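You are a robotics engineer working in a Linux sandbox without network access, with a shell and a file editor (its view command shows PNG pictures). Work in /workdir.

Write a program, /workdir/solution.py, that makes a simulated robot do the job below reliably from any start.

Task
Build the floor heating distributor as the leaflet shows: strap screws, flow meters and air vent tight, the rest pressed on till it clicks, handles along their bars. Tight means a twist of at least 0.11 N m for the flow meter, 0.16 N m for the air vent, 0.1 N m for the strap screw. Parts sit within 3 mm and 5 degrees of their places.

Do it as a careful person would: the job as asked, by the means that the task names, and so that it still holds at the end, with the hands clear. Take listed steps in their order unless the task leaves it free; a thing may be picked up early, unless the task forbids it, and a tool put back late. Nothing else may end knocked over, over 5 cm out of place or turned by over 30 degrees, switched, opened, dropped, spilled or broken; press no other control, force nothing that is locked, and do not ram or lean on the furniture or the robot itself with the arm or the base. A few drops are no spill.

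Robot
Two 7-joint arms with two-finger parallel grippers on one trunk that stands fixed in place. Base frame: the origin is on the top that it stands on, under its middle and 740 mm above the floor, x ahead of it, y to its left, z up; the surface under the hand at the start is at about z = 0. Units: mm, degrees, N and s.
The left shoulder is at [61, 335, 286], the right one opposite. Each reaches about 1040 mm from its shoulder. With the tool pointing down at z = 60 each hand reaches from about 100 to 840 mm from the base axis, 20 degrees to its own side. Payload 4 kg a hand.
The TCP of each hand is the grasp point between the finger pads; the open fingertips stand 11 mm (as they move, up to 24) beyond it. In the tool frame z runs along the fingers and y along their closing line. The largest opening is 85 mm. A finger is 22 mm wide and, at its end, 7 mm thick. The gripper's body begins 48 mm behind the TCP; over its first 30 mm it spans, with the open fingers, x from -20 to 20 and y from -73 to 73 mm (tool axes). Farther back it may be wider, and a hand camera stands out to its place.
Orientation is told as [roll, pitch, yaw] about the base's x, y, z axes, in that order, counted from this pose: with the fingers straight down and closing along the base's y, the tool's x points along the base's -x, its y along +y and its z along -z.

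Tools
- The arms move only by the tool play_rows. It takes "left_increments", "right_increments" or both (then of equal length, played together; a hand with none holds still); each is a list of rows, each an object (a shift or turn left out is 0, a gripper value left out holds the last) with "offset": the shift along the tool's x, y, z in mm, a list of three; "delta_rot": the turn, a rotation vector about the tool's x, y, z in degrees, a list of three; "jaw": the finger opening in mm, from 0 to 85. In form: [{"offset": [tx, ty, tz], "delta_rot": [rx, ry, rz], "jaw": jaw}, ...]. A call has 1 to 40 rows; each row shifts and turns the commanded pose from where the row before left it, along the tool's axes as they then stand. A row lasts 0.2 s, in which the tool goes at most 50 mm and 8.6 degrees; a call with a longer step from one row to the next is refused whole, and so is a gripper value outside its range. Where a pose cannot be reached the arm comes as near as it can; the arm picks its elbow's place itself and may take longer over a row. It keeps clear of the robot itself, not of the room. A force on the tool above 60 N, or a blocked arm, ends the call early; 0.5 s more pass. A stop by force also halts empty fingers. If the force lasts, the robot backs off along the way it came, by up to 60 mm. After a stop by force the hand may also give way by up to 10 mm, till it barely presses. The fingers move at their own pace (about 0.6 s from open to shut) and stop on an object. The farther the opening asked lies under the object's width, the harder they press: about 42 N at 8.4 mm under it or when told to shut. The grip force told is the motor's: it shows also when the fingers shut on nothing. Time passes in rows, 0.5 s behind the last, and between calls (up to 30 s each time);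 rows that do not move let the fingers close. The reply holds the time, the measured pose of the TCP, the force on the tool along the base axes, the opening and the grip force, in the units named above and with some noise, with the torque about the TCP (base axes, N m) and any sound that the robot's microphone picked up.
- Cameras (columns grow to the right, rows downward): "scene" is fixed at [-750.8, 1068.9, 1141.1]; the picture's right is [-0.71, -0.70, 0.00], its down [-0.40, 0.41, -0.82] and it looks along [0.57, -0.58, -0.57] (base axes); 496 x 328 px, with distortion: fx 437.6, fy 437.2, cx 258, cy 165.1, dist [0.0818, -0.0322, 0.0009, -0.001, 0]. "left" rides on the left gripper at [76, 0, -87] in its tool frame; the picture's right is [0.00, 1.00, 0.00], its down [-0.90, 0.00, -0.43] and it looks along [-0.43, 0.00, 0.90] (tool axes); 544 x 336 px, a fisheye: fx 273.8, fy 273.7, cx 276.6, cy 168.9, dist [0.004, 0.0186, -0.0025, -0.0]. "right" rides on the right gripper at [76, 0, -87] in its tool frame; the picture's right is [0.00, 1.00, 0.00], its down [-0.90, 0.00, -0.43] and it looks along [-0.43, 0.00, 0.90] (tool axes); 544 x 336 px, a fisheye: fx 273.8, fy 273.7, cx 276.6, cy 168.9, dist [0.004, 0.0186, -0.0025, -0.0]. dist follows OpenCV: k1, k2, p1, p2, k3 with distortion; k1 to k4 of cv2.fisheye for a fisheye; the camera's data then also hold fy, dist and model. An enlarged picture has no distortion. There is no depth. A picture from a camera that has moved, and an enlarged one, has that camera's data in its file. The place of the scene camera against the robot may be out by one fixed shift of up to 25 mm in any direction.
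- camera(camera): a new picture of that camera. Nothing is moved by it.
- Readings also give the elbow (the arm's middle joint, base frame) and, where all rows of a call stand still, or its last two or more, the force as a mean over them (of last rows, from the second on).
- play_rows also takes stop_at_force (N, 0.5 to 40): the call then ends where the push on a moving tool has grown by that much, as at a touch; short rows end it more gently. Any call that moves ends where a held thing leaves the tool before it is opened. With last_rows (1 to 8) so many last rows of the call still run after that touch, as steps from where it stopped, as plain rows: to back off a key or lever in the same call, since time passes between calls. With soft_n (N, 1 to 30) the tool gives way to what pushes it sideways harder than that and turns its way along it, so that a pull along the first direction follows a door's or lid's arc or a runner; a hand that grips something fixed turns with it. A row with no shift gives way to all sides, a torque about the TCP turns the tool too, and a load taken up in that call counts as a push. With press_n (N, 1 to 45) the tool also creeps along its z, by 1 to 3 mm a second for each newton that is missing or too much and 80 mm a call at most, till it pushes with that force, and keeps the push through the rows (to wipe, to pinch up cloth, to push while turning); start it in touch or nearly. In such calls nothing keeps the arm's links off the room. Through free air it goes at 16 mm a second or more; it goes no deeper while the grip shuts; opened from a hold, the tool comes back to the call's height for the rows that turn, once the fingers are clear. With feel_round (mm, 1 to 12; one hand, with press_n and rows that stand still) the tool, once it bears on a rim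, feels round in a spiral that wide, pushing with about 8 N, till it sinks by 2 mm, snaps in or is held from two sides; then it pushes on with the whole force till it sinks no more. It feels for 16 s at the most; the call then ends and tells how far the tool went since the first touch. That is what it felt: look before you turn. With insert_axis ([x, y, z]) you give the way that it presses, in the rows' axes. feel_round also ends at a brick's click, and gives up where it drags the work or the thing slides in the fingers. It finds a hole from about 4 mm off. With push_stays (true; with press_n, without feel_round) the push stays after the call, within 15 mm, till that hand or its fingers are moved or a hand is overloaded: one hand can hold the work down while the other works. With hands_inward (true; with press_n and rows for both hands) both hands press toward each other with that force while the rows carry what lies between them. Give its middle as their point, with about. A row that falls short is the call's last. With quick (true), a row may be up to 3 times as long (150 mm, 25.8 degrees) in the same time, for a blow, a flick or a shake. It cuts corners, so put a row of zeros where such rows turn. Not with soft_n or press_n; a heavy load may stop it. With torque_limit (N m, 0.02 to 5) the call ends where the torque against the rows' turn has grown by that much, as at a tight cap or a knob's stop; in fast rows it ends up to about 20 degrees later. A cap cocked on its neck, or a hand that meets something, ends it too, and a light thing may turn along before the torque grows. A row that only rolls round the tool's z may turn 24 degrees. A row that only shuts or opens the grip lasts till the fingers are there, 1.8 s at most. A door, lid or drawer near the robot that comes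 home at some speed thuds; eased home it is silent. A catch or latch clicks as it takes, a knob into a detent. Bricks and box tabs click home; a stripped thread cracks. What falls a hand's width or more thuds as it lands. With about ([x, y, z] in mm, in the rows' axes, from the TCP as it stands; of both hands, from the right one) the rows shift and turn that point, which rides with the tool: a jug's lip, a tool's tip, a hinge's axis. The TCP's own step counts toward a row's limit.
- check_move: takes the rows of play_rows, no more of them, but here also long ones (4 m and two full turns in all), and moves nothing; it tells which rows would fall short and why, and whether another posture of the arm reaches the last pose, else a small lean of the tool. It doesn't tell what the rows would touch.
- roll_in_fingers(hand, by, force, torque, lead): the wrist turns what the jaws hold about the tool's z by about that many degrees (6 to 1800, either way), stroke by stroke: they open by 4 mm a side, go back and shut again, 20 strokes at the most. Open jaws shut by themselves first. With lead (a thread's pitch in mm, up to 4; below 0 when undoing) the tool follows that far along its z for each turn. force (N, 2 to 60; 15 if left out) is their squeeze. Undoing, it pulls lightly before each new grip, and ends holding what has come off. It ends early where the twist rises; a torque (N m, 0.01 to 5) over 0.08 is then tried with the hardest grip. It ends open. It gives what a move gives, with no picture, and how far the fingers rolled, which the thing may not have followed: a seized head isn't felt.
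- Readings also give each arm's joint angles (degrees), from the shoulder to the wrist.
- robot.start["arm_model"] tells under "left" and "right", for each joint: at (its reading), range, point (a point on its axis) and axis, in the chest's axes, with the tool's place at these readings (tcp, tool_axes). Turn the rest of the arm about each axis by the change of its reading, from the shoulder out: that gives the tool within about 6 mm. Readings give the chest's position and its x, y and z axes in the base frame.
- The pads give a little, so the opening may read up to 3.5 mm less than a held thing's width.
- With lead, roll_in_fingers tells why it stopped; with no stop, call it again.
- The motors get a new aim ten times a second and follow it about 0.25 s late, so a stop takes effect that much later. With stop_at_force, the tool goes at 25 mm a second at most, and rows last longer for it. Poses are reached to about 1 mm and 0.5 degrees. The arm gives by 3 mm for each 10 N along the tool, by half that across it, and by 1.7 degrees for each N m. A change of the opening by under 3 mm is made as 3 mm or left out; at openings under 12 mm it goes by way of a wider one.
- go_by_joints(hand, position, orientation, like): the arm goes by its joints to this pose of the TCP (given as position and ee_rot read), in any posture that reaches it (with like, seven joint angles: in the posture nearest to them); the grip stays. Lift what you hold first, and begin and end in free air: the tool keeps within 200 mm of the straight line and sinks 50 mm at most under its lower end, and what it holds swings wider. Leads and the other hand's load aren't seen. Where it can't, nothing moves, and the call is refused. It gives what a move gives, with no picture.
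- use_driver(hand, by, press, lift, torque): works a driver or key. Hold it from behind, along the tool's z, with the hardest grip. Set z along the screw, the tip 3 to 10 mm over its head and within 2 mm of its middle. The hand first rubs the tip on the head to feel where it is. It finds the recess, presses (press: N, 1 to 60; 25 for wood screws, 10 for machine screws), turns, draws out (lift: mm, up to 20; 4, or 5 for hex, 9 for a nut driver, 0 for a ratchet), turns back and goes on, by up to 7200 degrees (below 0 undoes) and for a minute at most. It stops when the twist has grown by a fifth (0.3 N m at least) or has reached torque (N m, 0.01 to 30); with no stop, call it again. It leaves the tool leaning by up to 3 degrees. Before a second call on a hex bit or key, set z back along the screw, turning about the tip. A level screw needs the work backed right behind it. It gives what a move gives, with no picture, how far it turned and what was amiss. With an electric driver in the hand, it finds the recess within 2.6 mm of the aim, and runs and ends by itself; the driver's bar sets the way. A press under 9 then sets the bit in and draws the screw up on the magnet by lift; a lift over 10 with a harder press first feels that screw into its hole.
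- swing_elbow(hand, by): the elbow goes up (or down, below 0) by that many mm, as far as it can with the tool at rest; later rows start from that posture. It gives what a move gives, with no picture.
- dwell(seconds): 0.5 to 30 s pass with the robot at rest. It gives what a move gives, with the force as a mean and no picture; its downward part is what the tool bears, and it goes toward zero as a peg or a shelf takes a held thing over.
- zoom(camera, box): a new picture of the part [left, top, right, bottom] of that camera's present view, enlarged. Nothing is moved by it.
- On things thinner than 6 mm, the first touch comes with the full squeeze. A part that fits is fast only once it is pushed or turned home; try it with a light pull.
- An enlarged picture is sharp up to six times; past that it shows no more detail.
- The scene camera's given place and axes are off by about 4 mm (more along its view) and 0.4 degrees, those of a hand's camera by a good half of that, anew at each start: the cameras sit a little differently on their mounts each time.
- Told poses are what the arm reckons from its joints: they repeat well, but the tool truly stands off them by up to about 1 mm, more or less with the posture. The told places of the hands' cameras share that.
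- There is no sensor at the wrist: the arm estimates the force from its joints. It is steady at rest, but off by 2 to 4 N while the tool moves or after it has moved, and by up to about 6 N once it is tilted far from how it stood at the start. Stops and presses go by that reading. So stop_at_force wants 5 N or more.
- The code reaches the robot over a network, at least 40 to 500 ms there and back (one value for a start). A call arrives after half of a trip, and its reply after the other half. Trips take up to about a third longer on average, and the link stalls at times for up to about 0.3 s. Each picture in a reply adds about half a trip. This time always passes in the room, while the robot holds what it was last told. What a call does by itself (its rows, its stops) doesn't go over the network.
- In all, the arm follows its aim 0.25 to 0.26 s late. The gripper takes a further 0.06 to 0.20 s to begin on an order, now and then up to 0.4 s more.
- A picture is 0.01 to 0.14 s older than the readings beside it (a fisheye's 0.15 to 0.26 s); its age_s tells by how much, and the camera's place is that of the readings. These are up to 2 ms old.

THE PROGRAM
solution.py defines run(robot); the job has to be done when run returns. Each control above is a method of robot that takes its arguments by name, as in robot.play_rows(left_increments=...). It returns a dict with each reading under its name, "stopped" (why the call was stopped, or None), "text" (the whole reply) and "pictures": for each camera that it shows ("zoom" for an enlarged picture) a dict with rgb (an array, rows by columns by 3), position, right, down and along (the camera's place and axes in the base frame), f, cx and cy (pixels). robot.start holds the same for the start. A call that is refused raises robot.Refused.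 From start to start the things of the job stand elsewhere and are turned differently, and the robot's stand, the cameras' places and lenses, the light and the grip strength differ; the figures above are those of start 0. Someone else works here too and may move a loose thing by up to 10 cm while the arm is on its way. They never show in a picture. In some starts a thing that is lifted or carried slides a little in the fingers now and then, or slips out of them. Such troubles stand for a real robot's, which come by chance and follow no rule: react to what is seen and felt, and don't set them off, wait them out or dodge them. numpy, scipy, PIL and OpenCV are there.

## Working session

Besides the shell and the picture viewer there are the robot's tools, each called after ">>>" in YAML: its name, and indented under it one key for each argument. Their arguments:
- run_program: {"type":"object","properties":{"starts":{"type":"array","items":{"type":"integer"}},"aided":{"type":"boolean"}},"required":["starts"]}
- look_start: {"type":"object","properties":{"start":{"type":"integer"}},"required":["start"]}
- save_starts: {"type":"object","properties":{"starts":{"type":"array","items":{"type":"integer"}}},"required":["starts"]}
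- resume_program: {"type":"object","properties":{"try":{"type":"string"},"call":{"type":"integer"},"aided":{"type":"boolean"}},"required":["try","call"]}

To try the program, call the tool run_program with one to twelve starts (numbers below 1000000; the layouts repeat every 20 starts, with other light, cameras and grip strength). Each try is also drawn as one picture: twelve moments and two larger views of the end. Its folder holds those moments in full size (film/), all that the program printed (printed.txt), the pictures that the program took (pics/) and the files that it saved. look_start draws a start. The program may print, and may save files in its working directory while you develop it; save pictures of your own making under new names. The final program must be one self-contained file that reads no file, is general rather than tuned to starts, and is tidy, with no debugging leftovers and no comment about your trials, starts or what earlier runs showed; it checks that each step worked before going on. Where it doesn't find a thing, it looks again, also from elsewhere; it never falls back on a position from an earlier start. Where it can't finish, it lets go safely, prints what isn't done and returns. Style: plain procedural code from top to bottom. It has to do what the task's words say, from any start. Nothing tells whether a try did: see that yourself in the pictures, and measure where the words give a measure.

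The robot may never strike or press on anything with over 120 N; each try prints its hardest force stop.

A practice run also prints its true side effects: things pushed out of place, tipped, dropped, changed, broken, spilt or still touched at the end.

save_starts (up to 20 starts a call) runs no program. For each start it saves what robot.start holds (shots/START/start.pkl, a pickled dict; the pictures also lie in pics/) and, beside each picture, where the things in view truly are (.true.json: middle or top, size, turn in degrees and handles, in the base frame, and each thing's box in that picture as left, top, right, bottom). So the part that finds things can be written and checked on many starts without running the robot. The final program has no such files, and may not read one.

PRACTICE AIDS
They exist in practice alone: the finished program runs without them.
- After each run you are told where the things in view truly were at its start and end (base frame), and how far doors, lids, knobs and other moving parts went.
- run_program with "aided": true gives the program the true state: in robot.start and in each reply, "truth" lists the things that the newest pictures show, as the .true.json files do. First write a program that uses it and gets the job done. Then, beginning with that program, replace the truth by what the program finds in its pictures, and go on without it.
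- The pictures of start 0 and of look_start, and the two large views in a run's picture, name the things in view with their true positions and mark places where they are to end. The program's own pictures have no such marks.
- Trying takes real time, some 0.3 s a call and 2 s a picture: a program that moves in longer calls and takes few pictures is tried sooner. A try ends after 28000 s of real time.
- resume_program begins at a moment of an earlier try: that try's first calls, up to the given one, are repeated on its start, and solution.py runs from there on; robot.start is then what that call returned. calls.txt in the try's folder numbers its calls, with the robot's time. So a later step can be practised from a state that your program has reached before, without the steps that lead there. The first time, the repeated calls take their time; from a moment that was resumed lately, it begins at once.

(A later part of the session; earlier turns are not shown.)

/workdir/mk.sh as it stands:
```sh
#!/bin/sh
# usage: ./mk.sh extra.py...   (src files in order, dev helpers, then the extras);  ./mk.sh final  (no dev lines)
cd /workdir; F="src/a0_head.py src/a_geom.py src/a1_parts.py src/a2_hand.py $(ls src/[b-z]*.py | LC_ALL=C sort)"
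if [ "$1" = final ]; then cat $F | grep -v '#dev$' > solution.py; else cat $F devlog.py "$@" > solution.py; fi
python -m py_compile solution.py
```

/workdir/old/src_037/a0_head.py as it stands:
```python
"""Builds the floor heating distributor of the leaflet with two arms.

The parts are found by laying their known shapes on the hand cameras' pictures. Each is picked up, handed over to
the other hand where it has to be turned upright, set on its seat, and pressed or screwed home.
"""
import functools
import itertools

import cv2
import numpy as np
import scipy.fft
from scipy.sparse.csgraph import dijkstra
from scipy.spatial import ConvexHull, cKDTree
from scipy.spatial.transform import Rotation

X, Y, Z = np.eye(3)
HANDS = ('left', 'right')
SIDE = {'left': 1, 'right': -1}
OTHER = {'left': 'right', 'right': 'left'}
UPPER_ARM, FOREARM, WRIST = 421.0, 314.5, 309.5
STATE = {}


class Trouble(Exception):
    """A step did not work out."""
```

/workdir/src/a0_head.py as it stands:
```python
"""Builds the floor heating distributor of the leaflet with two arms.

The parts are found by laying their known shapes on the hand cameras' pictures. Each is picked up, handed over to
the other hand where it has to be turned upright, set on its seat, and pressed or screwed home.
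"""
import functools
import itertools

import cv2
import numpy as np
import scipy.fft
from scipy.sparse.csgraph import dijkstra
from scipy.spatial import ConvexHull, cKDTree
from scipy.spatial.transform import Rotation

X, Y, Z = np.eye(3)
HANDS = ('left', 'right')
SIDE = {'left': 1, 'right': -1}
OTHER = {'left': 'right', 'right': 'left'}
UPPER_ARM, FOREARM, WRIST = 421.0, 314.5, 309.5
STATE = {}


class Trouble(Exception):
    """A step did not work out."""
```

```bash
cd /workdir && cat src/d_move.py src/e1_look.py
```

```text
# ---------------------------------------------------------------- what stands in the way

MAP_CORNER, MAP_SIZE = np.array([-450, -1050]), np.array([1500, 2100])
ROBOT_FEET = [lathe([(0, 51), (55, 51)], 'black', 16), box((-170, 77), (-29, 29), (85, 103), 'black')] + [
    lathe([(0, 50), (340, 50)], 'white', 12, shift(60, y)) for y in (-330, 330)]
ROBOT_POST = piece([(x, y, z) for x, z in ((30, 0), (30, 110), (-300, 900), (-450, 0)) for y in (-26, 26)], 'black')


def height_map(things):
    """The height of the highest thing over each square millimetre of the table."""
    heights = np.zeros(MAP_SIZE, np.float32)
    for shape, pose in [(ROBOT_FEET + [ROBOT_POST], np.eye(4))] + [(SHAPES[t['kind']], t['pose']) for t in things]:
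        for p in shape:
            corners, planes = apply(pose, p['corners']), p['planes'] @ inverse(pose)
            cells = np.clip((corners[:, :2] - MAP_CORNER).round().astype(np.int32), 0, MAP_SIZE - 1)
            low, high = cells.min(0), cells.max(0) + 1
            inside = cv2.fillConvexPoly(np.zeros(high - low, np.uint8), cv2.convexHull((cells - low)[:, ::-1].copy()), 1)
            x, y = np.ogrid[low[0]:high[0], low[1]:high[1]]
            top = np.full(inside.shape, corners[:, 2].max())
            for a, b, c, d in planes[planes[:, 2] > 0.3]:
                top = np.minimum(top, -(a * (x + MAP_CORNER[0]) + b * (y + MAP_CORNER[1]) + d) / c)
            heights[x, y] = np.maximum(heights[x, y], top * inside)
    return heights


def widened(heights, margin):
    """The map with everything grown sideways by a margin."""
    return cv2.dilate(heights, np.ones((2 * margin + 1,) * 2, np.uint8))


def airspace():
    """The map that a travelling hand has to stay above."""
    return np.maximum(widened(height_map(standing()), 14) + 14, 42)


def gap(heights, points):
    """How far the lowest of the points is above the map."""
    cells = np.clip((points[:, :2] - MAP_CORNER).round().astype(int), 0, MAP_SIZE - 1)
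    return (points[:, 2] - heights[cells[:, 0], cells[:, 1]]).min()


def standing(but=None):
    """All known things that are in no hand."""
    return [t for t in STATE['things'] if t is not but and not any(t is held for held in STATE['held'].values())]


def load_skin(hand):
    """Points on a gripper and on what it holds, in the tool's frame; what is held anyhow may hang lower."""
    held, points = STATE['held'][hand], gripper_skin(round(opening_of(hand)))
    if held is None:
        return points
    load = apply(held['grasp'], SKINS[held['kind']])
    return np.r_[points, load, load[::3] + [0, 0, 25 * held['rough']]]


def skeleton(hand, joints):
    """Balls (x, y, z, radius) that fill an arm: ten in the upper arm, ten in the forearm, the rest in the hand."""
    pose, points, _ = arm_pose(hand, joints)
    hand_balls = np.r_[np.linspace([0, 0, -280, 50], [0, 0, -100, 50], 6),
                       [[0, 40, -65, 40], [0, -40, -65, 40], [0, 35, -10, 35], [0, -35, -10, 35], [65, 0, -125, 50]]]
    held = STATE['held'][hand]
    if held and LENGTHS[held['kind']] > 100:
        hand_balls = np.r_[hand_balls, [[*p, 15] for p in apply(held['grasp'], SKINS[held['kind']][::25])]]
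    links = np.r_[np.linspace(points[1], points[3], 10), np.linspace(points[3], points[5], 10)]
    return np.r_[np.c_[links, np.full(20, 55.0)], np.c_[apply(pose, hand_balls[:, :3]), hand_balls[:, 3]]]


def ball_gap(a, b):
    return (np.linalg.norm(a[:, None, :3] - b[:, :3], axis=2) - a[:, None, 3] - b[:, 3]).min()


def arms_clear(hand, joints, other_balls, room=25):
    """Whether a hand is clear of its own upper arm, and the whole arm of the other one."""
    balls = skeleton(hand, joints)
    return ball_gap(balls[22:], balls[:8]) > room - 20 and ball_gap(balls, other_balls) > room


def free_posture(hand, joints, heights, points):
    """Whether the hand is above the map and the arms are clear."""
    return (gap(heights, apply(arm_pose(hand, joints)[0], points)) > 0
            and arms_clear(hand, joints, skeleton(OTHER[hand], joints_of(OTHER[hand]))))


# ---------------------------------------------------------------- moving the arms

def call(control, **arguments):
    """Uses one of the robot's controls and keeps its readings."""
    try:
        reply = getattr(STATE['robot'], control)(**arguments)
    except STATE['robot'].Refused as refusal:
        raise Trouble(f'{control} was refused: {refusal}') from None
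    STATE['reading'] = {**STATE['reading'], **reply}
    STATE['snaps'] += any('heard' in line and ('snap' in line or 'click' in line) for line in reply['text'].splitlines())
    log_call(control, arguments, reply)  #dev
    return reply


def tool_of(hand):
    pose = shift(*STATE['reading'][hand + '_position'])
    pose[:3, :3] = Rotation.from_euler('xyz', STATE['reading'][hand + '_ee_rot'], degrees=True).as_matrix()
    return pose @ DOWN


def joints_of(hand):
    return np.array(STATE['reading'][hand + '_joint angles'], float)


def opening_of(hand):
    return float(np.clip(STATE['reading'][hand + '_grip_width'], 0, 85))


def miss(a, b):
    """How far apart two poses are, in mm or degrees, whichever is more."""
    return max(np.linalg.norm(a[:3, 3] - b[:3, 3]), np.linalg.norm(rotvec(inverse(a) @ b)))


def play(hand, poses, jaw=None, **options):
    """Runs rows through these poses; the reply is that of the last call."""
    for first in range(0, len(poses), 40):
        rows = []
        for pose in poses[first:first + 40]:
            step = inverse(STATE['aim'][hand]) @ pose
            rows.append({'offset': step[:3, 3].tolist(), 'delta_rot': rotvec(step).tolist()})
            rows[-1].update({} if jaw is None else {'jaw': float(np.clip(jaw, 0, 85))})
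            STATE['aim'][hand] = pose
        reply = call('play_rows', **{hand + '_increments': rows}, **options)
        if reply['stopped']:
            STATE['aim'][hand] = tool_of(hand)
            break
    return reply


def rest(hand, rows=2, **options):
    return play(hand, [STATE['aim'][hand]] * rows, **options)


def set_jaws(hand, opening):
    """Opens or shuts the fingers; returns the opening that they reach."""
    play(hand, [STATE['aim'][hand]], opening)
    return opening_of(hand)


def mind_stop(hand, reply):
    """Raises a trouble if a call was stopped, unless only because an empty hand came off something."""
    if reply['stopped'] and (STATE['held'][hand] or 'left the tool' not in reply['stopped']):
        raise Trouble(f'the {hand} hand was {reply["stopped"]}')


def move(hand, goal, step=40.0, jaw=None, within=3.0):
    """Goes straight to a pose in free air, and corrects what the tool misses it by."""
    for attempt in range(5):
        mind_stop(hand, play(hand, between(STATE['aim'][hand], goal, step) + [goal], jaw))
        if miss(tool_of(hand), goal) < (within if attempt < 2 else 3):
            return
        STATE['aim'][hand] = tool_of(hand)
    log('short', hand, (tool_of(hand) - goal)[:3, 3].round(1), miss(tool_of(hand), goal), joints_of(hand), STATE['reading'][hand + '_ft_force'])  #dev
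    raise Trouble(f'the {hand} hand fell short')


def shifted(hand, joints, by):
    """The posture with the tool shifted so, or None."""
    pose = arm_pose(hand, joints)[0]
    track = rehearse(hand, joints, between(pose, shift(*by) @ pose))
    return track and track[-1]


def route(hand, last, heights, detours):
    """Postures between which the arm can go by its joints, clear of everything; None if there are none."""
    first, points = joints_of(hand), load_skin(hand)
    stops = [shifted(hand, end, by) for end in (first, last) for by in detours] + [next(postures(hand, HUB[hand]))]
    stops = np.array([first, last] + [q for q in stops if q is not None and free_posture(hand, q, heights, points)])
    costs = np.abs(stops[:, None] - stops).max(2) + 25

    @functools.cache
    def free(a, b):
        track = np.linspace(stops[a], stops[b], int((costs[a, b] - 25) / 3) + 2)[1:]
        return all(free_posture(hand, joints, heights, points) for joints in track)

    while (before := dijkstra(costs, indices=0, return_predecessors=True)[1])[1] >= 0:
        way = [1]
        while way[0]:
            way.insert(0, before[way[0]])
        blocked = next((leg for leg in zip(way, way[1:]) if not free(*leg)), None)
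        if blocked is None:
            return list(stops[way[1:]])
        costs[blocked] = np.inf
    return None


def travel(hand, goal, posture=None):
    """Takes the tool to a pose in free air, by the joints and round all that stands in the way."""
    heights = airspace()
    back_out(hand, heights)
    ends = list(itertools.islice(postures(hand, goal), 3)) if posture is None else [posture]
    way = next(filter(None, (route(hand, last, heights, detours) for detours in DETOURS for last in ends)), None)
    if way is None:
        raise Trouble(f'the {hand} hand has no free way')
    for last in way:
        first = joints_of(hand)
        steps = np.linspace(first, last, int(np.abs(last - first).max() / 65) + 2)[1:]
        for joints in steps:
            swing(hand, goal if last is way[-1] and np.allclose(joints, last) else arm_pose(hand, joints)[0], joints)
    if miss(tool_of(hand), goal) > 3:
        move(hand, goal)


def swing(hand, goal, joints):
    """One short leg of a journey."""
    orientation = Rotation.from_matrix((goal @ DOWN)[:3, :3]).as_euler('xyz', degrees=True)
    try:
        reply = call('go_by_joints', hand=hand, position=goal[:3, 3].tolist(), orientation=orientation.tolist(),
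                     like=joints.tolist())
    except Trouble:
        move(hand, goal)
        return
    STATE['aim'][hand] = tool_of(hand) if reply['stopped'] else goal
    mind_stop(hand, reply)


def way_out(heights, tool, points, spare=0):
    """From a low pose to one above the map: straight up, and then aside if something tall stands close by."""
    def headroom(over, aside):
        return max(20, 6 - gap(over, apply(aside @ tool, points))) + spare

    rise = headroom(heights, np.eye(4))
    if rise < 150 + spare:
        return [tool, shift(z=rise) @ tool]
    asides = [shift(*reach * turn(Z, yaw)[:2, 0]) for reach in (25, 45) for yaw in range(0, 360, 30)]
    aside = min(asides, key=lambda a: headroom(heights, a) + np.linalg.norm(a[:2, 3]) / 2)
    rise = max(headroom(heights, aside), headroom(heights * (heights < 110), np.eye(4)))
    return [tool, shift(z=rise) @ tool, shift(z=rise) @ aside @ tool]


def back_out(hand, heights):
    """Takes the tool clear of the map, or of the low things on it where it is close beside a column."""
    if gap(heights, apply(tool_of(hand), load_skin(hand))) < 4:
        ways = [way_out(over, STATE['aim'][hand], load_skin(hand)) for over in (heights, heights * (heights < 160))]
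        for pose in ways[int(miss(*ways[0][:2]) > 300)][1:]:
            move(hand, pose)


DETOURS = [[(0, 0, 70), (0, 0, 180)], list(itertools.product((-110, 0, 110), (-110, 0, 110), (25, 130)))]
HUB = {hand: shift(360, SIDE[hand] * 330, 360) @ turn(Z, 180) @ DOWN for hand in HANDS}
PARKED = {hand: shift(290, SIDE[hand] * 580, 330) @ turn(Z, 180 + SIDE[hand] * 47) @ DOWN for hand in HANDS}


@functools.cache
def parked_balls(hand):
    return skeleton(hand, next(postures(hand, PARKED[hand])))


def park(hand):
    if miss(tool_of(hand), PARKED[hand]) > 10:
        travel(hand, PARKED[hand])


def wake(robot):
    """Reads the start, and brings both hands up and apart."""
    start = robot.start
    STATE.update(robot=robot, reading=start, chest=np.array(start['chest position']), model={}, aim={}, snaps=0,
                 held=dict.fromkeys(HANDS), mount={hand: np.eye(4) for hand in HANDS},
                 things=[{'kind': 'unseen', 'pose': np.eye(4)}], lost=[], misses=[], troubles=0)
    for hand in HANDS:
        model = {name: np.array(value, float) for name, value in start['arm_model'][hand].items()}
        model.update(axis=unit(model['axis']), tool=frame(model['tcp'], *model['tool_axes'][:0:-1]))
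        STATE['model'][hand], STATE['aim'][hand] = model, tool_of(hand)
    for hand in sorted(HANDS, key=lambda h: -SIDE[h] * tool_of(h)[1, 3]):
        x, y, z = tool_of(hand)[:3, 3]
        move(hand, shift(380 - x, SIDE[hand] * max(0, 250 - SIDE[hand] * y), max(0, 330 - z)) @ tool_of(hand), jaw=85)
    for hand in HANDS:
        park(hand)
        parked_balls(hand)


# ---------------------------------------------------------------- taking pictures

FISHEYE_F, FISHEYE_CENTRE, FISHEYE_SIZE = 273.8, np.array([276.6, 168.9]), np.array([544, 336])
TURNS = np.array([0, 45, -45, 90, -90, 135, -135])


def snap(hand, point, size):
    """An enlarged picture about that many mm wide round a point, with a mask of what the robot leaves free."""
    x, y, z = apply(inverse(tool_of(hand) @ CAMERA), point)
    centre = FISHEYE_CENTRE + FISHEYE_F * np.arctan2(np.hypot(x, y), z) * unit(np.array([x, y]))
    half = min(FISHEYE_F * np.arctan(size / 2 / np.linalg.norm([x, y, z])), 160)
    centre = np.clip(centre, half, FISHEYE_SIZE - half)
    picture = call('zoom', camera=hand, box=np.r_[centre - half, centre + half].tolist())['pictures']['zoom']
    told = frame(picture['position'], picture['along'], picture['down'])
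    view = {'hand': hand, 'told': told, 'pose': told @ STATE['mount'][hand], 'f': picture['f'],
            'centre': np.array([picture['cx'], picture['cy']]), 'rgb': np.asarray(picture['rgb'])}
    view['free'] = free_mask(view)
    view['grippers'] = [(round(opening_of(each)), tool_of(each)) for each in HANDS]
    view['openings'] = [opening_of(each) for each in HANDS]; view['truth'] = STATE['reading'].get('truth')  #dev
    return view


def between_fingers(view):
    """The view for a thing that is held: the grippers hide only what is behind them."""
    screens = [([{**p, 'planes': p['planes'] - [0, 0, 0, 0.8]} for p in finger_shape(opening) + PALM[:3]], tool)
               for opening, tool in view['grippers']]
    return {**view, 'free': np.pad(np.ones(np.subtract(view['free'].shape, 8), np.uint8), 4), 'screens': screens}


def free_mask(view):
    """1 where neither the arms nor the grippers hide the scene."""
    mask = np.zeros(view['rgb'].shape[:2], np.uint8)
    to_camera = inverse(view['pose'])
    for hand in HANDS:
        tool = tool_of(hand)
        pieces = [apply(tool, p['corners']) for p in finger_shape(round(opening_of(hand))) + PALM]
        balls = skeleton(hand, joints_of(hand))[:20]
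        pieces += [ball[:3] + ball[3] * unit(np.array(list(itertools.product((-1, 0, 1), repeat=3)))) for ball in balls]
        for corners in pieces + [p['corners'] for p in ROBOT_FEET]:
            if apply(to_camera, corners)[:, 2].min() > 5:
                cv2.fillConvexPoly(mask, cv2.convexHull(project(view, corners).round().astype(np.int32)), 1)
    mask[[0, -1]] = mask[:, [0, -1]] = 1
    return 1 - cv2.dilate(mask, np.ones((7, 7), np.uint8))


def sight_lines(hand, joints, targets):
    """The share of the targets that this arm's camera sees past the arms and the leaflet."""
    eye = (arm_pose(hand, joints)[0] @ CAMERA)[:3, 3]
    columns = [np.linspace([60, y, 0, 50], [60, y, 290, 50], 7) for y in (-330, 330)]
    balls = np.concatenate([skeleton(hand, joints)[:20], skeleton(OTHER[hand], joints_of(OTHER[hand]))] + columns)
    rays = targets - eye
    share = np.clip((balls[:, :3] - eye) @ rays.T / (rays ** 2).sum(1), 0, 1)
    seen = (np.linalg.norm(eye + share[..., None] * rays - balls[:, None, :3], axis=2) > balls[:, 3:]).all(0)
    for leaflet in things_of('leaflet'):
        local = inverse(leaflet['pose'])
        seen &= ~hidden(SHAPES['leaflet'], apply(local, targets), apply(local, eye))
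    return seen.mean()


def things_of(*kinds):
    return [thing for thing in STATE['things'] if thing['kind'] in kinds]


def viewpoint(point, distance, yaw, tilt):
    """The tool's pose that has the point in the picture above the fingers, seen from a tilt off the vertical."""
    sight = shift(*point) @ turn(Z, yaw) @ turn(Y, tilt) @ turn(Z, -90) @ turn(X, 180) @ shift(z=-distance)
    return sight @ inverse(CAMERA @ turn(X, 10))


def look_at(hand, point, size, distance=500, tilts=(0, 20, -20), turns=TURNS):
    """Goes to where the camera best sees the ground round a point, and takes a picture."""
    heights, points = airspace() + 2, load_skin(hand)
    targets = point + size / 2.6 * np.array(list(itertools.product((-1, 0, 1), (-1, 0, 1), [0])))
    outward, choices = heading(point - [60, SIDE[hand] * 330, 0]), []
    for tilt, aside in itertools.product(tilts, turns):
        goal = viewpoint(point, distance, outward + aside, tilt)
        joints = next((q for q in itertools.islice(postures(hand, goal), 2)
                       if free_posture(hand, q, heights, points)), None)
        if joints is not None:
            choices.append((sight_lines(hand, joints, targets) - 0.002 * len(choices), goal, joints))
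            if choices[-1][0] > 0.9:
                break
    for _, goal, joints in sorted(choices, key=lambda choice: -choice[0])[:3]:
        try:
            travel(hand, goal, joints)
        except Trouble:
            continue
        rest(hand, 1)
        return snap(hand, point, size)
    return None
```

```bash
cd /workdir && ./mk.sh && (for k in 0 4 13 6; do (D=0.6 S=1 timeout 560 python tmp/mock.py $k > tmp/mock_$k.txt 2>&1 &) ; done; nproc; sleep 200; for k in 0 4 13 6; do tail -n 3 tmp/mock_$k.txt | cut -c1-200; done)
```

```text
2
  travel(giver, tool, giver_posture)
0 t 2272 calls 1028 cpu 65 | r0 <flow bar 4> r26 r0 <return bar 5> l15 r0 <strap 2> r0 l0 l0 r15! r0 <screw 0> r0 r0 <flow meter 0> l0! <flow meter 1> l0 l15 l15 <flow meter 1> l15! l0 <lock ring 0> l
     aside screw; aside blue handle
4 t 2340 calls 1063 cpu 66 | l25 <flow bar 3> l25!R r0 r0 <return bar 1> l0 l0 <strap 0> r0 l0 l0 <screw 0> l0 l30! <screw 0> l15! r0 r30! l0 l0 l0 <flow meter 1> l0 r0 l0 <lock ring 1> l0! r0 l30! l0
     aside flow bar; aside screw; aside flow meter; aside lock ring; aside lock ring; aside blue handle
  travel(giver, tool, giver_posture)
13 t 2074 calls 912 cpu 52 | l0 r0 <return bar 0> r0 r0 r0 l0 l0 l0 l0 l15 l0 <lock ring 1> l15 l0 <lock ring 1> l0 l30! <lock ring 1> l42 l0 <actuator 2> l0 l0 <actuator 2> l15 r0 r0 <thermometer 0> 
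     
  travel(giver, tool, giver_posture)
6 t 2349 calls 1064 cpu 65 | r0 l15 l15! l0 <strap 2> l15 l0 <strap 0> l0 l0 <screw 0> l0 l0 <screw 0> l0 r15! l0! <flow meter 1> l0 l0 l0 <flow meter 0> l0 l30! <lock ring 1> l15 l0 l0 <lock ring 1> 
     aside strap; aside flow meter; aside red handle
```

```bash
cd /workdir && for k in 0 4 13 6; do echo == $k; grep -v '^ ' tmp/mock_$k.txt | cut -c1-900 | tail -n 12; done; cat tmp/mock.py | head -150
```

```text
== 0
src/h_handle.py:242: UserWarning: Gimbal lock detected. Setting third angle to zero since it is not possible to uniquely determine all angles.
0 t 2272 calls 1028 cpu 65 | r0 <flow bar 4> r26 r0 <return bar 5> l15 r0 <strap 2> r0 l0 l0 r15! r0 <screw 0> r0 r0 <flow meter 0> l0! <flow meter 1> l0 l15 l15 <flow meter 1> l15! l0 <lock ring 0> l0 l0 l0 r0 <actuator 1> r0 r0 <actuator 1> r0 r0 r0 <thermometer 1> r0 l0 <air vent 0> l0 r15! <cap 1> r0 l0 <blue handle 1> l15! l0 l0 <red handle 0> l0 | the distributor is built 
== 4
4 t 2340 calls 1063 cpu 66 | l25 <flow bar 3> l25!R r0 r0 <return bar 1> l0 l0 <strap 0> r0 l0 l0 <screw 0> l0 l30! <screw 0> l15! r0 r30! l0 l0 l0 <flow meter 1> l0 r0 l0 <lock ring 1> l0! r0 l30! l0 l0 <actuator 1> l0 l0 r0 <actuator 0> r0 l0 <thermometer 3> l15 l0 l0 <cap 0> l0 l0! r0 l0 | the distributor is built 
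== 13
src/h_handle.py:242: UserWarning: Gimbal lock detected. Setting third angle to zero since it is not possible to uniquely determine all angles.
13 t 2074 calls 912 cpu 52 | l0 r0 <return bar 0> r0 r0 r0 l0 l0 l0 l0 l15 l0 <lock ring 1> l15 l0 <lock ring 1> l0 l30! <lock ring 1> l42 l0 <actuator 2> l0 l0 <actuator 2> l15 r0 r0 <thermometer 0> r0 r0 l0 <cap 1> l0 r15! r15! | the distributor is built 
== 6
src/h_handle.py:242: UserWarning: Gimbal lock detected. Setting third angle to zero since it is not possible to uniquely determine all angles.
6 t 2349 calls 1064 cpu 65 | r0 l15 l15! l0 <strap 2> l15 l0 <strap 0> l0 l0 <screw 0> l0 l0 <screw 0> l0 r15! l0! <flow meter 1> l0 l0 l0 <flow meter 0> l0 l30! <lock ring 1> l15 l0 l0 <lock ring 1> l0 r30 <actuator 2> r0 l0 <actuator 1> l0 r0 <actuator 2> r0 r0 <thermometer 3> r15 l0 l0 r0 <blue handle 0> r0 l0 <red handle 1> l0! r0 | the distributor is built 
exec(open('/workdir/dv2.py').read())
import traceback
class Fake:
    class Refused(Exception): pass
    def __init__(s,k):
        s.start=pickle.load(open(f'shots/{k}/start.pkl','rb')); s.t=0; s.n=0; s.w={h:85. for h in HANDS}; s.block={h:0 for h in HANDS}
        s.q={h:np.array(s.start[h+'_joint angles'],float) for h in HANDS}; s.cmd={}; s.low=99
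    def reply(s,text=''):
        s.n+=1; r={'stopped':None,'text':text,'time':s.t}
        for h in HANDS:
            p=arm_pose(h,s.q[h])[0]
            r.update({h+'_position':p[:3,3].tolist(),h+'_ee_rot':Rotation.from_matrix((p@DOWN)[:3,:3]).as_euler('xyz',degrees=True).tolist(),h+'_joint angles':s.q[h].tolist(),h+'_grip_width':s.w[h],h+'_ft_force':[0,0,0]})
        return r
    def play_rows(s,**a):
        for h in HANDS:
            for row in a.get(h+'_increments',[]):
                assert np.linalg.norm(row['offset'])<=50 and np.linalg.norm(row['delta_rot'])<=8.6,row
                s.cmd[h]=s.cmd.get(h,arm_pose(h,s.q[h])[0])@shift(*row['offset'])@turn(row['delta_rot'],1); s.t+=0.2
                q=follow(h,s.q[h],s.cmd[h],12)
                if q is None or joint_room(h,q)<0: print('   LIMIT',h,s.cmd[h][:3,3].round(),[f.name for f in traceback.extract_stack()[-7:-3]])
                else: s.q[h]=q
                if 'jaw' in row: s.w[h]=max(row['jaw'],s.block[h]); s.block[h]*=row['jaw']<=s.block[h]
        s.t+=.5; return s.reply()
    def go_by_joints(s,hand,position,orientation,like):
        g=shift(*position); g[:3,:3]=Rotation.from_euler('xyz',orientation,degrees=True).as_matrix(); g=g@DOWN
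        q=follow(hand,np.array(like),g,12); s.t+=1+np.abs(q-s.q[hand]).max()/30; s.q[hand]=q; s.cmd[hand]=g; return s.reply()
    def roll_in_fingers(s,**a): s.t+=50; return s.reply('torque asked for')
def snap(hand,point,size): return {'x':1}
def between_fingers(v): return v
def measure(part,views):
    if rng.random()<NOISE and len(views)==1: part['pose']=shift(*rng.normal(0,1,2))@part['pose']
    return .9
def check_hold(hand): held_pose(hand); return True
def measure_hold(*a): return True
def feel_height(*a): pass
def look_at_seat(*a): pass
def log_call(*a): pass
def search(kind,near=None): raise Trouble(f'no {kind} was found')
_take,_top=take,touch_top
def take(hand,part,width,rough=False): STATE['robot'].block[hand]=width; _take(hand,part,width,rough)
def touch_top(*a): _top(*a); STATE['snaps']+=1; return 0
def log(*a,quiet=False):
    if (a[0] in('aside','trouble') and str(a[1])!='dropped') or VERB: EV.append(' '.join(map(str,a[:2] if a[0]=='aside' and not VERB else a)))
    if a[0]=='pick': PICK.append(a[2][0]+a[5][5:]+('' if a[6] else '!')+('R' if a[7]<0 else ''))
def survey():
    F=pickle.load(open(f'tmp/det_{K}.pkl','rb')); F=[{'kind':t['kind'],'pose':t['pose']} for t in F]
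    for kind,pose,t in truth_of(K):
        if kind in COUNTS and not any(f['kind']==kind and np.linalg.norm(middle_of(f)-t['centre'])<20 for f in F): F.append({'kind':kind,'pose':pose})
        if 'bar' in kind:
            for f in F:
                if f['kind']==kind: f['pose']=pose
    F=[f for f in F if f['kind']!='cradle']; P=[f for f in F if f['kind']=='plate'][0]['pose']; F+=[{'kind':'cradle','pose':P@shift(35,y)} for y in (-235,235)]
    STATE['things']=F
    for f in things_of('strap'): f['pose']=settled(f)
    return things_of('plate')[0]
_lift=lift
def lift(hand):
    part=STATE['held'][hand]
    if rng.random()<DROP and not part.get('dropped'):
        part['dropped']=True; lay=part['pose']; kind=part['kind']; move(hand,shift(z=60)@STATE['aim'][hand]); STATE['robot'].block[hand]=0; STATE['held'][hand]=None
        hm=widened(height_map(standing(but=part)),1); n=rng.integers(len(RESTS[kind]))
        for k in range(200):
            spot=middle_of(part)[:2]+rng.normal(0,25+k,2); pose=rested(kind,turn(Z,rng.uniform(0,360))@RESTS[kind][n][0],*spot); pose=settled({'kind':kind,'pose':pose})
            if on_table(spot,20) and gap(hm,apply(pose,SKINS[kind]))>-0.5: break
        part['pose']=pose; part['tried']=[]; PICK.append('<%s %d>'%(kind,n)); raise Trouble('dropped')
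    _lift(hand)
DROP=float(os.environ.get('D',0))
VERB=bool(os.environ.get('V')); NOISE=float(os.environ.get('N',0))
for K in map(int,sys.argv[1:]):
    EV=[];PICK=[]; rng=np.random.default_rng(K+int(os.environ.get('S',0))); parked_balls.cache_clear(); t0=time.process_time(); R=Fake(K)
    import io,contextlib
    out=io.StringIO()
    with contextlib.redirect_stdout(out): run(R)
    lines=[l for l in out.getvalue().splitlines() if 'trying again' not in l]
    print(K,'t',round(R.t),'calls',R.n,'cpu',round(time.process_time()-t0),'|',' '.join(PICK),'|','; '.join(lines),'\n    ',('\n' if VERB else '; ').join(EV),flush=True)
```

```bash
cd /workdir && cat src/g_plan.py
```

```text
# ---------------------------------------------------------------- planning how to take a part to its seat

def bar_pinches(top):
    return [((x, 0, 0), Y, 34, 15, 'fit') for x in (-10, -45)] + [((0, 0, top / 2 - 19.6), Z, top + 39.2, 11, 'any')]


# Where a part can be pinched: the point between the pads, the closing line (None: any line across the axis), the
# width there, how far the fingertips go past the point, and the use: to fit the part, or with the pads' edge alone.
HANDLE_PINCHES = [((0, 0, 7), Y, 18, 5, 'fit'), ((-26, 0, 14), Y, 6, 5, 'edge'), ((0, 0, 14.7), X, 53, 4, 'any')]
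PINCHES = {
    'flow bar': bar_pinches(26.5), 'return bar': bar_pinches(25),
    'strap': [((0, y, 12.8), X, 18, 2.2, 'fit') for y in (-27, 27)] + [((0, 0, 12.8), Z, 4, 6, 'any')],
    'screw': [((0, 0, 17.5), None, 10.5, 3, 'fit'), ((0, 0, -2.5), None, 5, 2, 'edge'), ((0, 0, 10), Z, 20, 4, 'any')],
    'flow meter': [((0, 0, 45), None, 15, 15, 'fit'), ((0, 0, 8), None, 25, 10, 'any'), ((0, 0, 30), Z, 61, 8, 'any')],
    'lock ring': [((0, 0, 7.5), None, 29, 5.5, 'fit'), ((0, 0, 7.5), Z, 15, 8, 'any')],
    'actuator': [((0, 0, 35), None, 40, 7, 'fit'), ((0, 0, 12), None, 40, 12, 'any'), ((0, 0, 26), Z, 52, 8, 'any')],
    'thermometer': [((0, 0, 19), None, 40, 7, 'fit'), ((0, 0, 13), Z, 26.5, 8, 'any')],
    'air vent': [((0, 0, 35), None, 32, 8, 'fit'), ((0, 0, 11), None, 32, 12, 'any'), ((0, 0, 26), Z, 53, 8, 'any')],
    'cap': [((0, 0, 8), None, 14, 6, 'fit'), ((0, 0, 11), None, 14, 3, 'fit'), ((0, 0, -6), None, 14, 5, 'edge')],
    'red handle': HANDLE_PINCHES, 'blue handle': HANDLE_PINCHES,
}
PITCHES = (0, 15, -15, 30, -30, 42, -42, 52, -52)
PAD = 11.0


def descent(hand, way):
    """A posture at the last of these poses from which the arm can come back along them to the first; or None."""
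    if not 255 < np.linalg.norm(wrist_reach(hand, way[0])) < 715:
        return None
    poses = [pose for high, low in zip(way[::-1], way[-2::-1]) for pose in between(high, low)]
    for joints in itertools.islice(postures(hand, way[-1]), 3):
        track = rehearse(hand, joints, poses)
        if track and all(arms_clear(hand, q, parked_balls(OTHER[hand]), 28) for q in (joints, track[-1])):
            return joints
    return None


def awkwardness(hand, tool):
    """Grows as the arm has to fold up or stretch out, and as the wrist has to twist."""
    reach = wrist_reach(hand, tool)
    twist = abs(wrap(heading(tool[:3, 0]) - heading(reach)))
    return (max(0, 300 - np.linalg.norm(reach)) / 30 + max(0, np.linalg.norm(reach) - 560) / 60
            + twist / 400 + max(0, twist - 130) / 20)


def pinch_poses(part):
    """Each way to pinch a part where it lies, and by how much the tool may be raised from there."""
    pose, axis = part['pose'], part['pose'][:3, 2]
    down = -axis if axis[2] > 0.94 else -Z
    for number, (point, line, width, depth, purpose) in enumerate(PINCHES[part['kind']]):
        if line is None and abs(axis[2]) > 0.9:
            lines = [unit(np.cross(axis, turn(Z, yaw)[:3, 0])) for yaw in range(0, 360, 15)]
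        else:
            lines = [s * (unit(np.cross(axis, Z)) if line is None else pose[:3, :3] @ line) for s in (1, -1)]
        for closing, pitch in itertools.product(lines, [0] if purpose == 'edge' else PITCHES):
            if line is Z and abs(closing[2]) < 0.25 and LENGTHS[part['kind']] < 100:
                closing = unit(closing * [1, 1, 0])
            if abs(closing[2]) < 0.72:
                tool = frame(apply(pose, point) + (PAD - depth) * Z, down - closing * (down @ closing), closing)
                tool = tool @ turn(Y, pitch) @ shift(z=PAD - fingertip(width))
                spare = max((PAD - min(depth - 1.5, 2.5)) / np.abs(tool[2, :3]).max() - (PAD - depth), 2)
                yield {'tool': tool, 'width': width, 'spare': spare, 'number': number, 'rough': False,
                       'cost': abs(pitch) / 12 + number / 10 + 3 * abs(closing[2]),
                       'direct': purpose == 'fit' and angle_between(tool[:3, 2], -axis) < (16 if 'bar' in part['kind'] else 3)}


def rough_pinches(part):
    """Ways to take a part anyhow from above, which will do to get it out of a corner or a bad pose."""
    kind, pose, middle = part['kind'], part['pose'], middle_of(part)
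    points = apply(pose, SKINS[kind])
    if 'bar' in kind:
        tips = [shift(*apply(pose, [-25, 0, 0]) - 17 * Z) @ turn(Z, heading(pose[:3, 0]) + yaw) for yaw in (0, 180)]
        points, spare = apply(pose, SKINS[kind][np.abs(SKINS[kind][:, 0] + 25) < 9]), 5
    else:
        tips = [shift(*middle[:2], points[:, 2].min() + 1) @ turn(Z, yaw) @ shift(offset)
                for yaw in range(0, 360, 15) for offset in (0, 5, -5, 9, -9)]
        spare = middle[2] - points[:, 2].min() - 3
    for tip in tips:
        local = apply(inverse(tip), points)
        across = local[np.abs(local[:, 0]) < PAD, 1]
        width, aside = float(np.ptp(across).round()) if len(across) else 99, np.linalg.norm(tip[:2, 3] - middle[:2])
        for pitch in (0, 25, -25, 45, -45)[:(width < 70) * (5 if aside < 1 or 'bar' in kind else 1)]:
            edge = PAD * pitch / 45 * ('bar' not in kind)
            tool = tip @ shift(0, across.min() + np.ptp(across) / 2, (PAD - abs(edge)) * np.sin(np.radians(abs(pitch))))
            yield {'tool': tool @ DOWN @ turn(Y, pitch) @ shift(edge, 0, -fingertip(width)), 'width': width,
                   'spare': spare, 'number': -1, 'rough': True, 'direct': False,
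                   'cost': 8 + aside / 6 + width / 30 + abs(pitch) / 12}


def pinch_options(part, others):
    """The pinches for which the gripper has room; tight ones cost more."""
    own, heights, poses = height_map([part]), height_map(others), [*pinch_poses(part), *rough_pinches(part)]
    for margin, slack, cost in ((6, 9, 0), (3, 5, 1.5), (1, 2.5, 4)):
        around = widened(heights, margin)
        both, cramped = np.maximum(around, own), []
        for pinch in poses:
            opening = min(round(pinch['width'] + 2 * slack), 85)
            lack = 0.8 - min(gap(both, apply(pinch['tool'], gripper_skin(opening))),
                             gap(around, apply(pinch['tool'], gripper_skin(round(pinch['width'])))))
            if lack < pinch['spare']:
                yield {**pinch, 'tool': shift(z=max(lack, 0)) @ pinch['tool'], 'opening': opening,
                       'centred': inverse(pinch['tool']) @ part['pose'], 'cost': pinch['cost'] + cost + max(lack, 0) / 5}
            if lack > min(pinch['spare'], 2):
                cramped.append(pinch)
        poses = cramped


def place_of(seat):
    return seat['host']['part']['pose'] @ seat['local']


def plan_seating(hand, part, seat):
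    """The turn about the seat's axis at which this hand can best set the part on it; or None."""
    tilt = angle_between(part['grasp'][:3, 2], -Z)
    if tilt > (4 if part['kind'] == 'strap' else 17):
        return None
    if 'maps' not in seat:
        heights = height_map([thing for thing in standing() if thing.get('seat') or thing['kind'] not in COUNTS])
        seat['maps'] = [widened(heights, margin) for margin in (6, 0)]
    tools = {spin: place_of(seat) @ turn(Z, spin) @ inverse(part['grasp']) for spin in range(0, 360, SPINS[part['kind']])}
    for heights, spin in itertools.product(seat['maps'], sorted(tools, key=lambda s: awkwardness(hand, tools[s]))):
        if (gap(heights, apply(tools[spin], gripper_skin(round(part['width'] + 8)))) > -2.5 * (tilt < 4)
                and descent(hand, [tools[spin], shift(z=80) @ tools[spin]]) is not None):
            return spin
    return None


def grippers_clear(giver_opening, taker_opening, relative):
    """Whether the taker can come to this pose in the giver's frame, and the giver back off, without touching."""
    for pose in [relative @ shift(z=-back) for back in (0, 15, 30, 60)] + [shift(z=back) @ relative for back in (20, 50)]:
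        points = apply(pose, gripper_skin(round(taker_opening)))
        for p in finger_shape(round(giver_opening)) + PALM:
            if ((points @ p['planes'][:, :3].T + p['planes'][:, 3]).max(1) < 1.0).any():
                return False
    return True


def meeting(giver, relative):
    """Where the giver's tool goes for a handover, and the postures of both arms; or None."""
    apart = SIDE[giver] * (relative[:3, 2] - Z)
    up = -(relative[:3, 2] + Z) + 0.05 * X
    local = frame(apply(relative, [0, 0, 20]) / 2, up - unit(apart) * (up @ unit(apart)), apart)
    for spot, yaw in itertools.product(((340, 0, 240), (390, 0, 280)), (0, 25, -25)):
        tool = shift(*spot) @ turn(Z, yaw) @ inverse(local)
        far = tool @ relative @ shift(z=-130)
        first = next((q for q in itertools.islice(postures(giver, tool), 3)
                      if rehearse(giver, q, between(tool, tool @ shift(z=-130)))), None)
        second = next((q for q in itertools.islice(postures(OTHER[giver], far), 3)
                       if rehearse(OTHER[giver], q, between(far, tool @ relative))), None)
        if first is not None and second is not None and arms_clear(OTHER[giver], second, skeleton(giver, first), 30):
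            return tool, first, second
    return None


def plan_handover(giver, part, seat):
    """How the other hand can take the part along its axis so as to fit it; or None."""
    if angle_between(part['grasp'][:3, 2], -Z) < 70:
        return None
    for (point, line, width, depth, purpose), sign in itertools.product(PINCHES[part['kind']], (1, -1)):
        closing = sign * (np.cross(Z, part['grasp'][1, :3] + 1e-3) if line is None else line)
        hold = frame(point + (fingertip(width) - depth) * Z, -Z, closing)
        if (purpose == 'fit'
                and all(grippers_clear(part['width'] + more, width + more, part['grasp'] @ hold) for more in (0, 12))
                and plan_seating(OTHER[giver], {**part, 'grasp': inverse(hold), 'width': width}, seat) is not None
                and (place := meeting(giver, part['grasp'] @ hold))):
            return {'hold': hold, 'width': width, 'meeting': place}
    return None


def plan_pick(part, seat, others):
    """The best hand and pinch for a part: one that leads to its seat if there is any; or None."""
    options = [{**option, 'hand': hand} for option in pinch_options(part, others) for hand in HANDS]
    for option in options:
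        option['cost'] += awkwardness(option['hand'], option['tool']) + sum(
            2 + 5 * (miss(tool, option['tool']) < 12) for hand, tool in part.get('tried', []) if hand == option['hand'])
    best, heights = None, airspace()
    for option in sorted(options, key=lambda o: o['cost']):
        if best and (seat is None or option['cost'] > best['cost'] + 4):
            break
        hand, held = option['hand'], {**part, 'grasp': inverse(option['tool']) @ part['pose'], 'width': option['width']}
        leads_on = option['direct'] or angle_between(held['grasp'][:3, 2], -Z) >= 70 and not option['rough']
        ways = (way_out(heights, option['tool'], gripper_skin(option['opening']), spare) for spare in (0, 40))
        if (leads_on or not best) and all(descent(hand, way) is not None for way in ways):
            if seat and leads_on and (plan_seating(hand, held, seat) is not None if option['direct'] else plan_handover(hand, held, seat)):
                return {**option, 'leads on': True}
            best = best or {**option, 'leads on': False}
    return best


def plan_spot(hand, part):
    """A pose of the tool that lays the held part on a free spot, where both hands can reach it if that can be."""
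    hanging = DOWN @ part['grasp']
    hanging, up = shift(*-hanging[:3, 3]) @ hanging, hanging[:3, :3] @ resting_up(part['kind'], part['up'], 3)
    heights, plate = widened(height_map(standing()), 22), things_of('plate')[0]['pose'][:2, 3]
    spots = np.array([spot for spot in itertools.product(range(120, 680, 20), range(-760, 760, 20)) if on_table(spot, 60)])
    reaches = np.linalg.norm(spots[:, None] - [[60, 335], [60, -335]], axis=2)
    costs = (np.linalg.norm(spots - tool_of(hand)[:2, 3], axis=1) + 8 * np.maximum(290 - reaches, 0).sum(1)
             + 3 * np.maximum(reaches - 600, 0).sum(1) + 8 * np.maximum(60 - (np.abs(spots - plate) - [95, 170]).max(1), 0))
    costs += 300 * (widened(heights, 60)[tuple((spots - MAP_CORNER).T)] > 60)
    costs += sum(400 * (np.linalg.norm(spots - spot, axis=1) < 70) for spot in part.get('spots', []))
    points = gripper_skin(round(min(part['width'] + 10, 85)))
    for most in (54, 30, 0):
        turns = [rested(part['kind'], turn(Z, yaw) @ tipped(up, Z, most) @ hanging) for yaw in range(0, 360, 30)]
        if apply(turns[0] @ inverse(part['grasp']), points)[:, 2].min() < -3 and most:
            continue
        for spot in spots[np.argsort(costs)]:
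            poses = [shift(*spot) @ pose for pose in turns]
            poses = [pose for pose in poses if gap(heights, apply(pose, SKINS[part['kind']][::3]) * [1, 1, 0]) == 0]
            for tool in sorted((pose @ inverse(part['grasp']) for pose in poses), key=lambda t: awkwardness(hand, t)):
                lack = 0.5 - gap(heights, apply(tool, points))
                if lack < (12 if most else 40) and descent(hand, [tool, shift(z=110) @ tool]) is not None:
                    part.setdefault('spots', []).append(spot)
                    return shift(z=max(lack, 0)) @ tool
    raise Trouble(f'there is no free spot for the {part["kind"]}')
```

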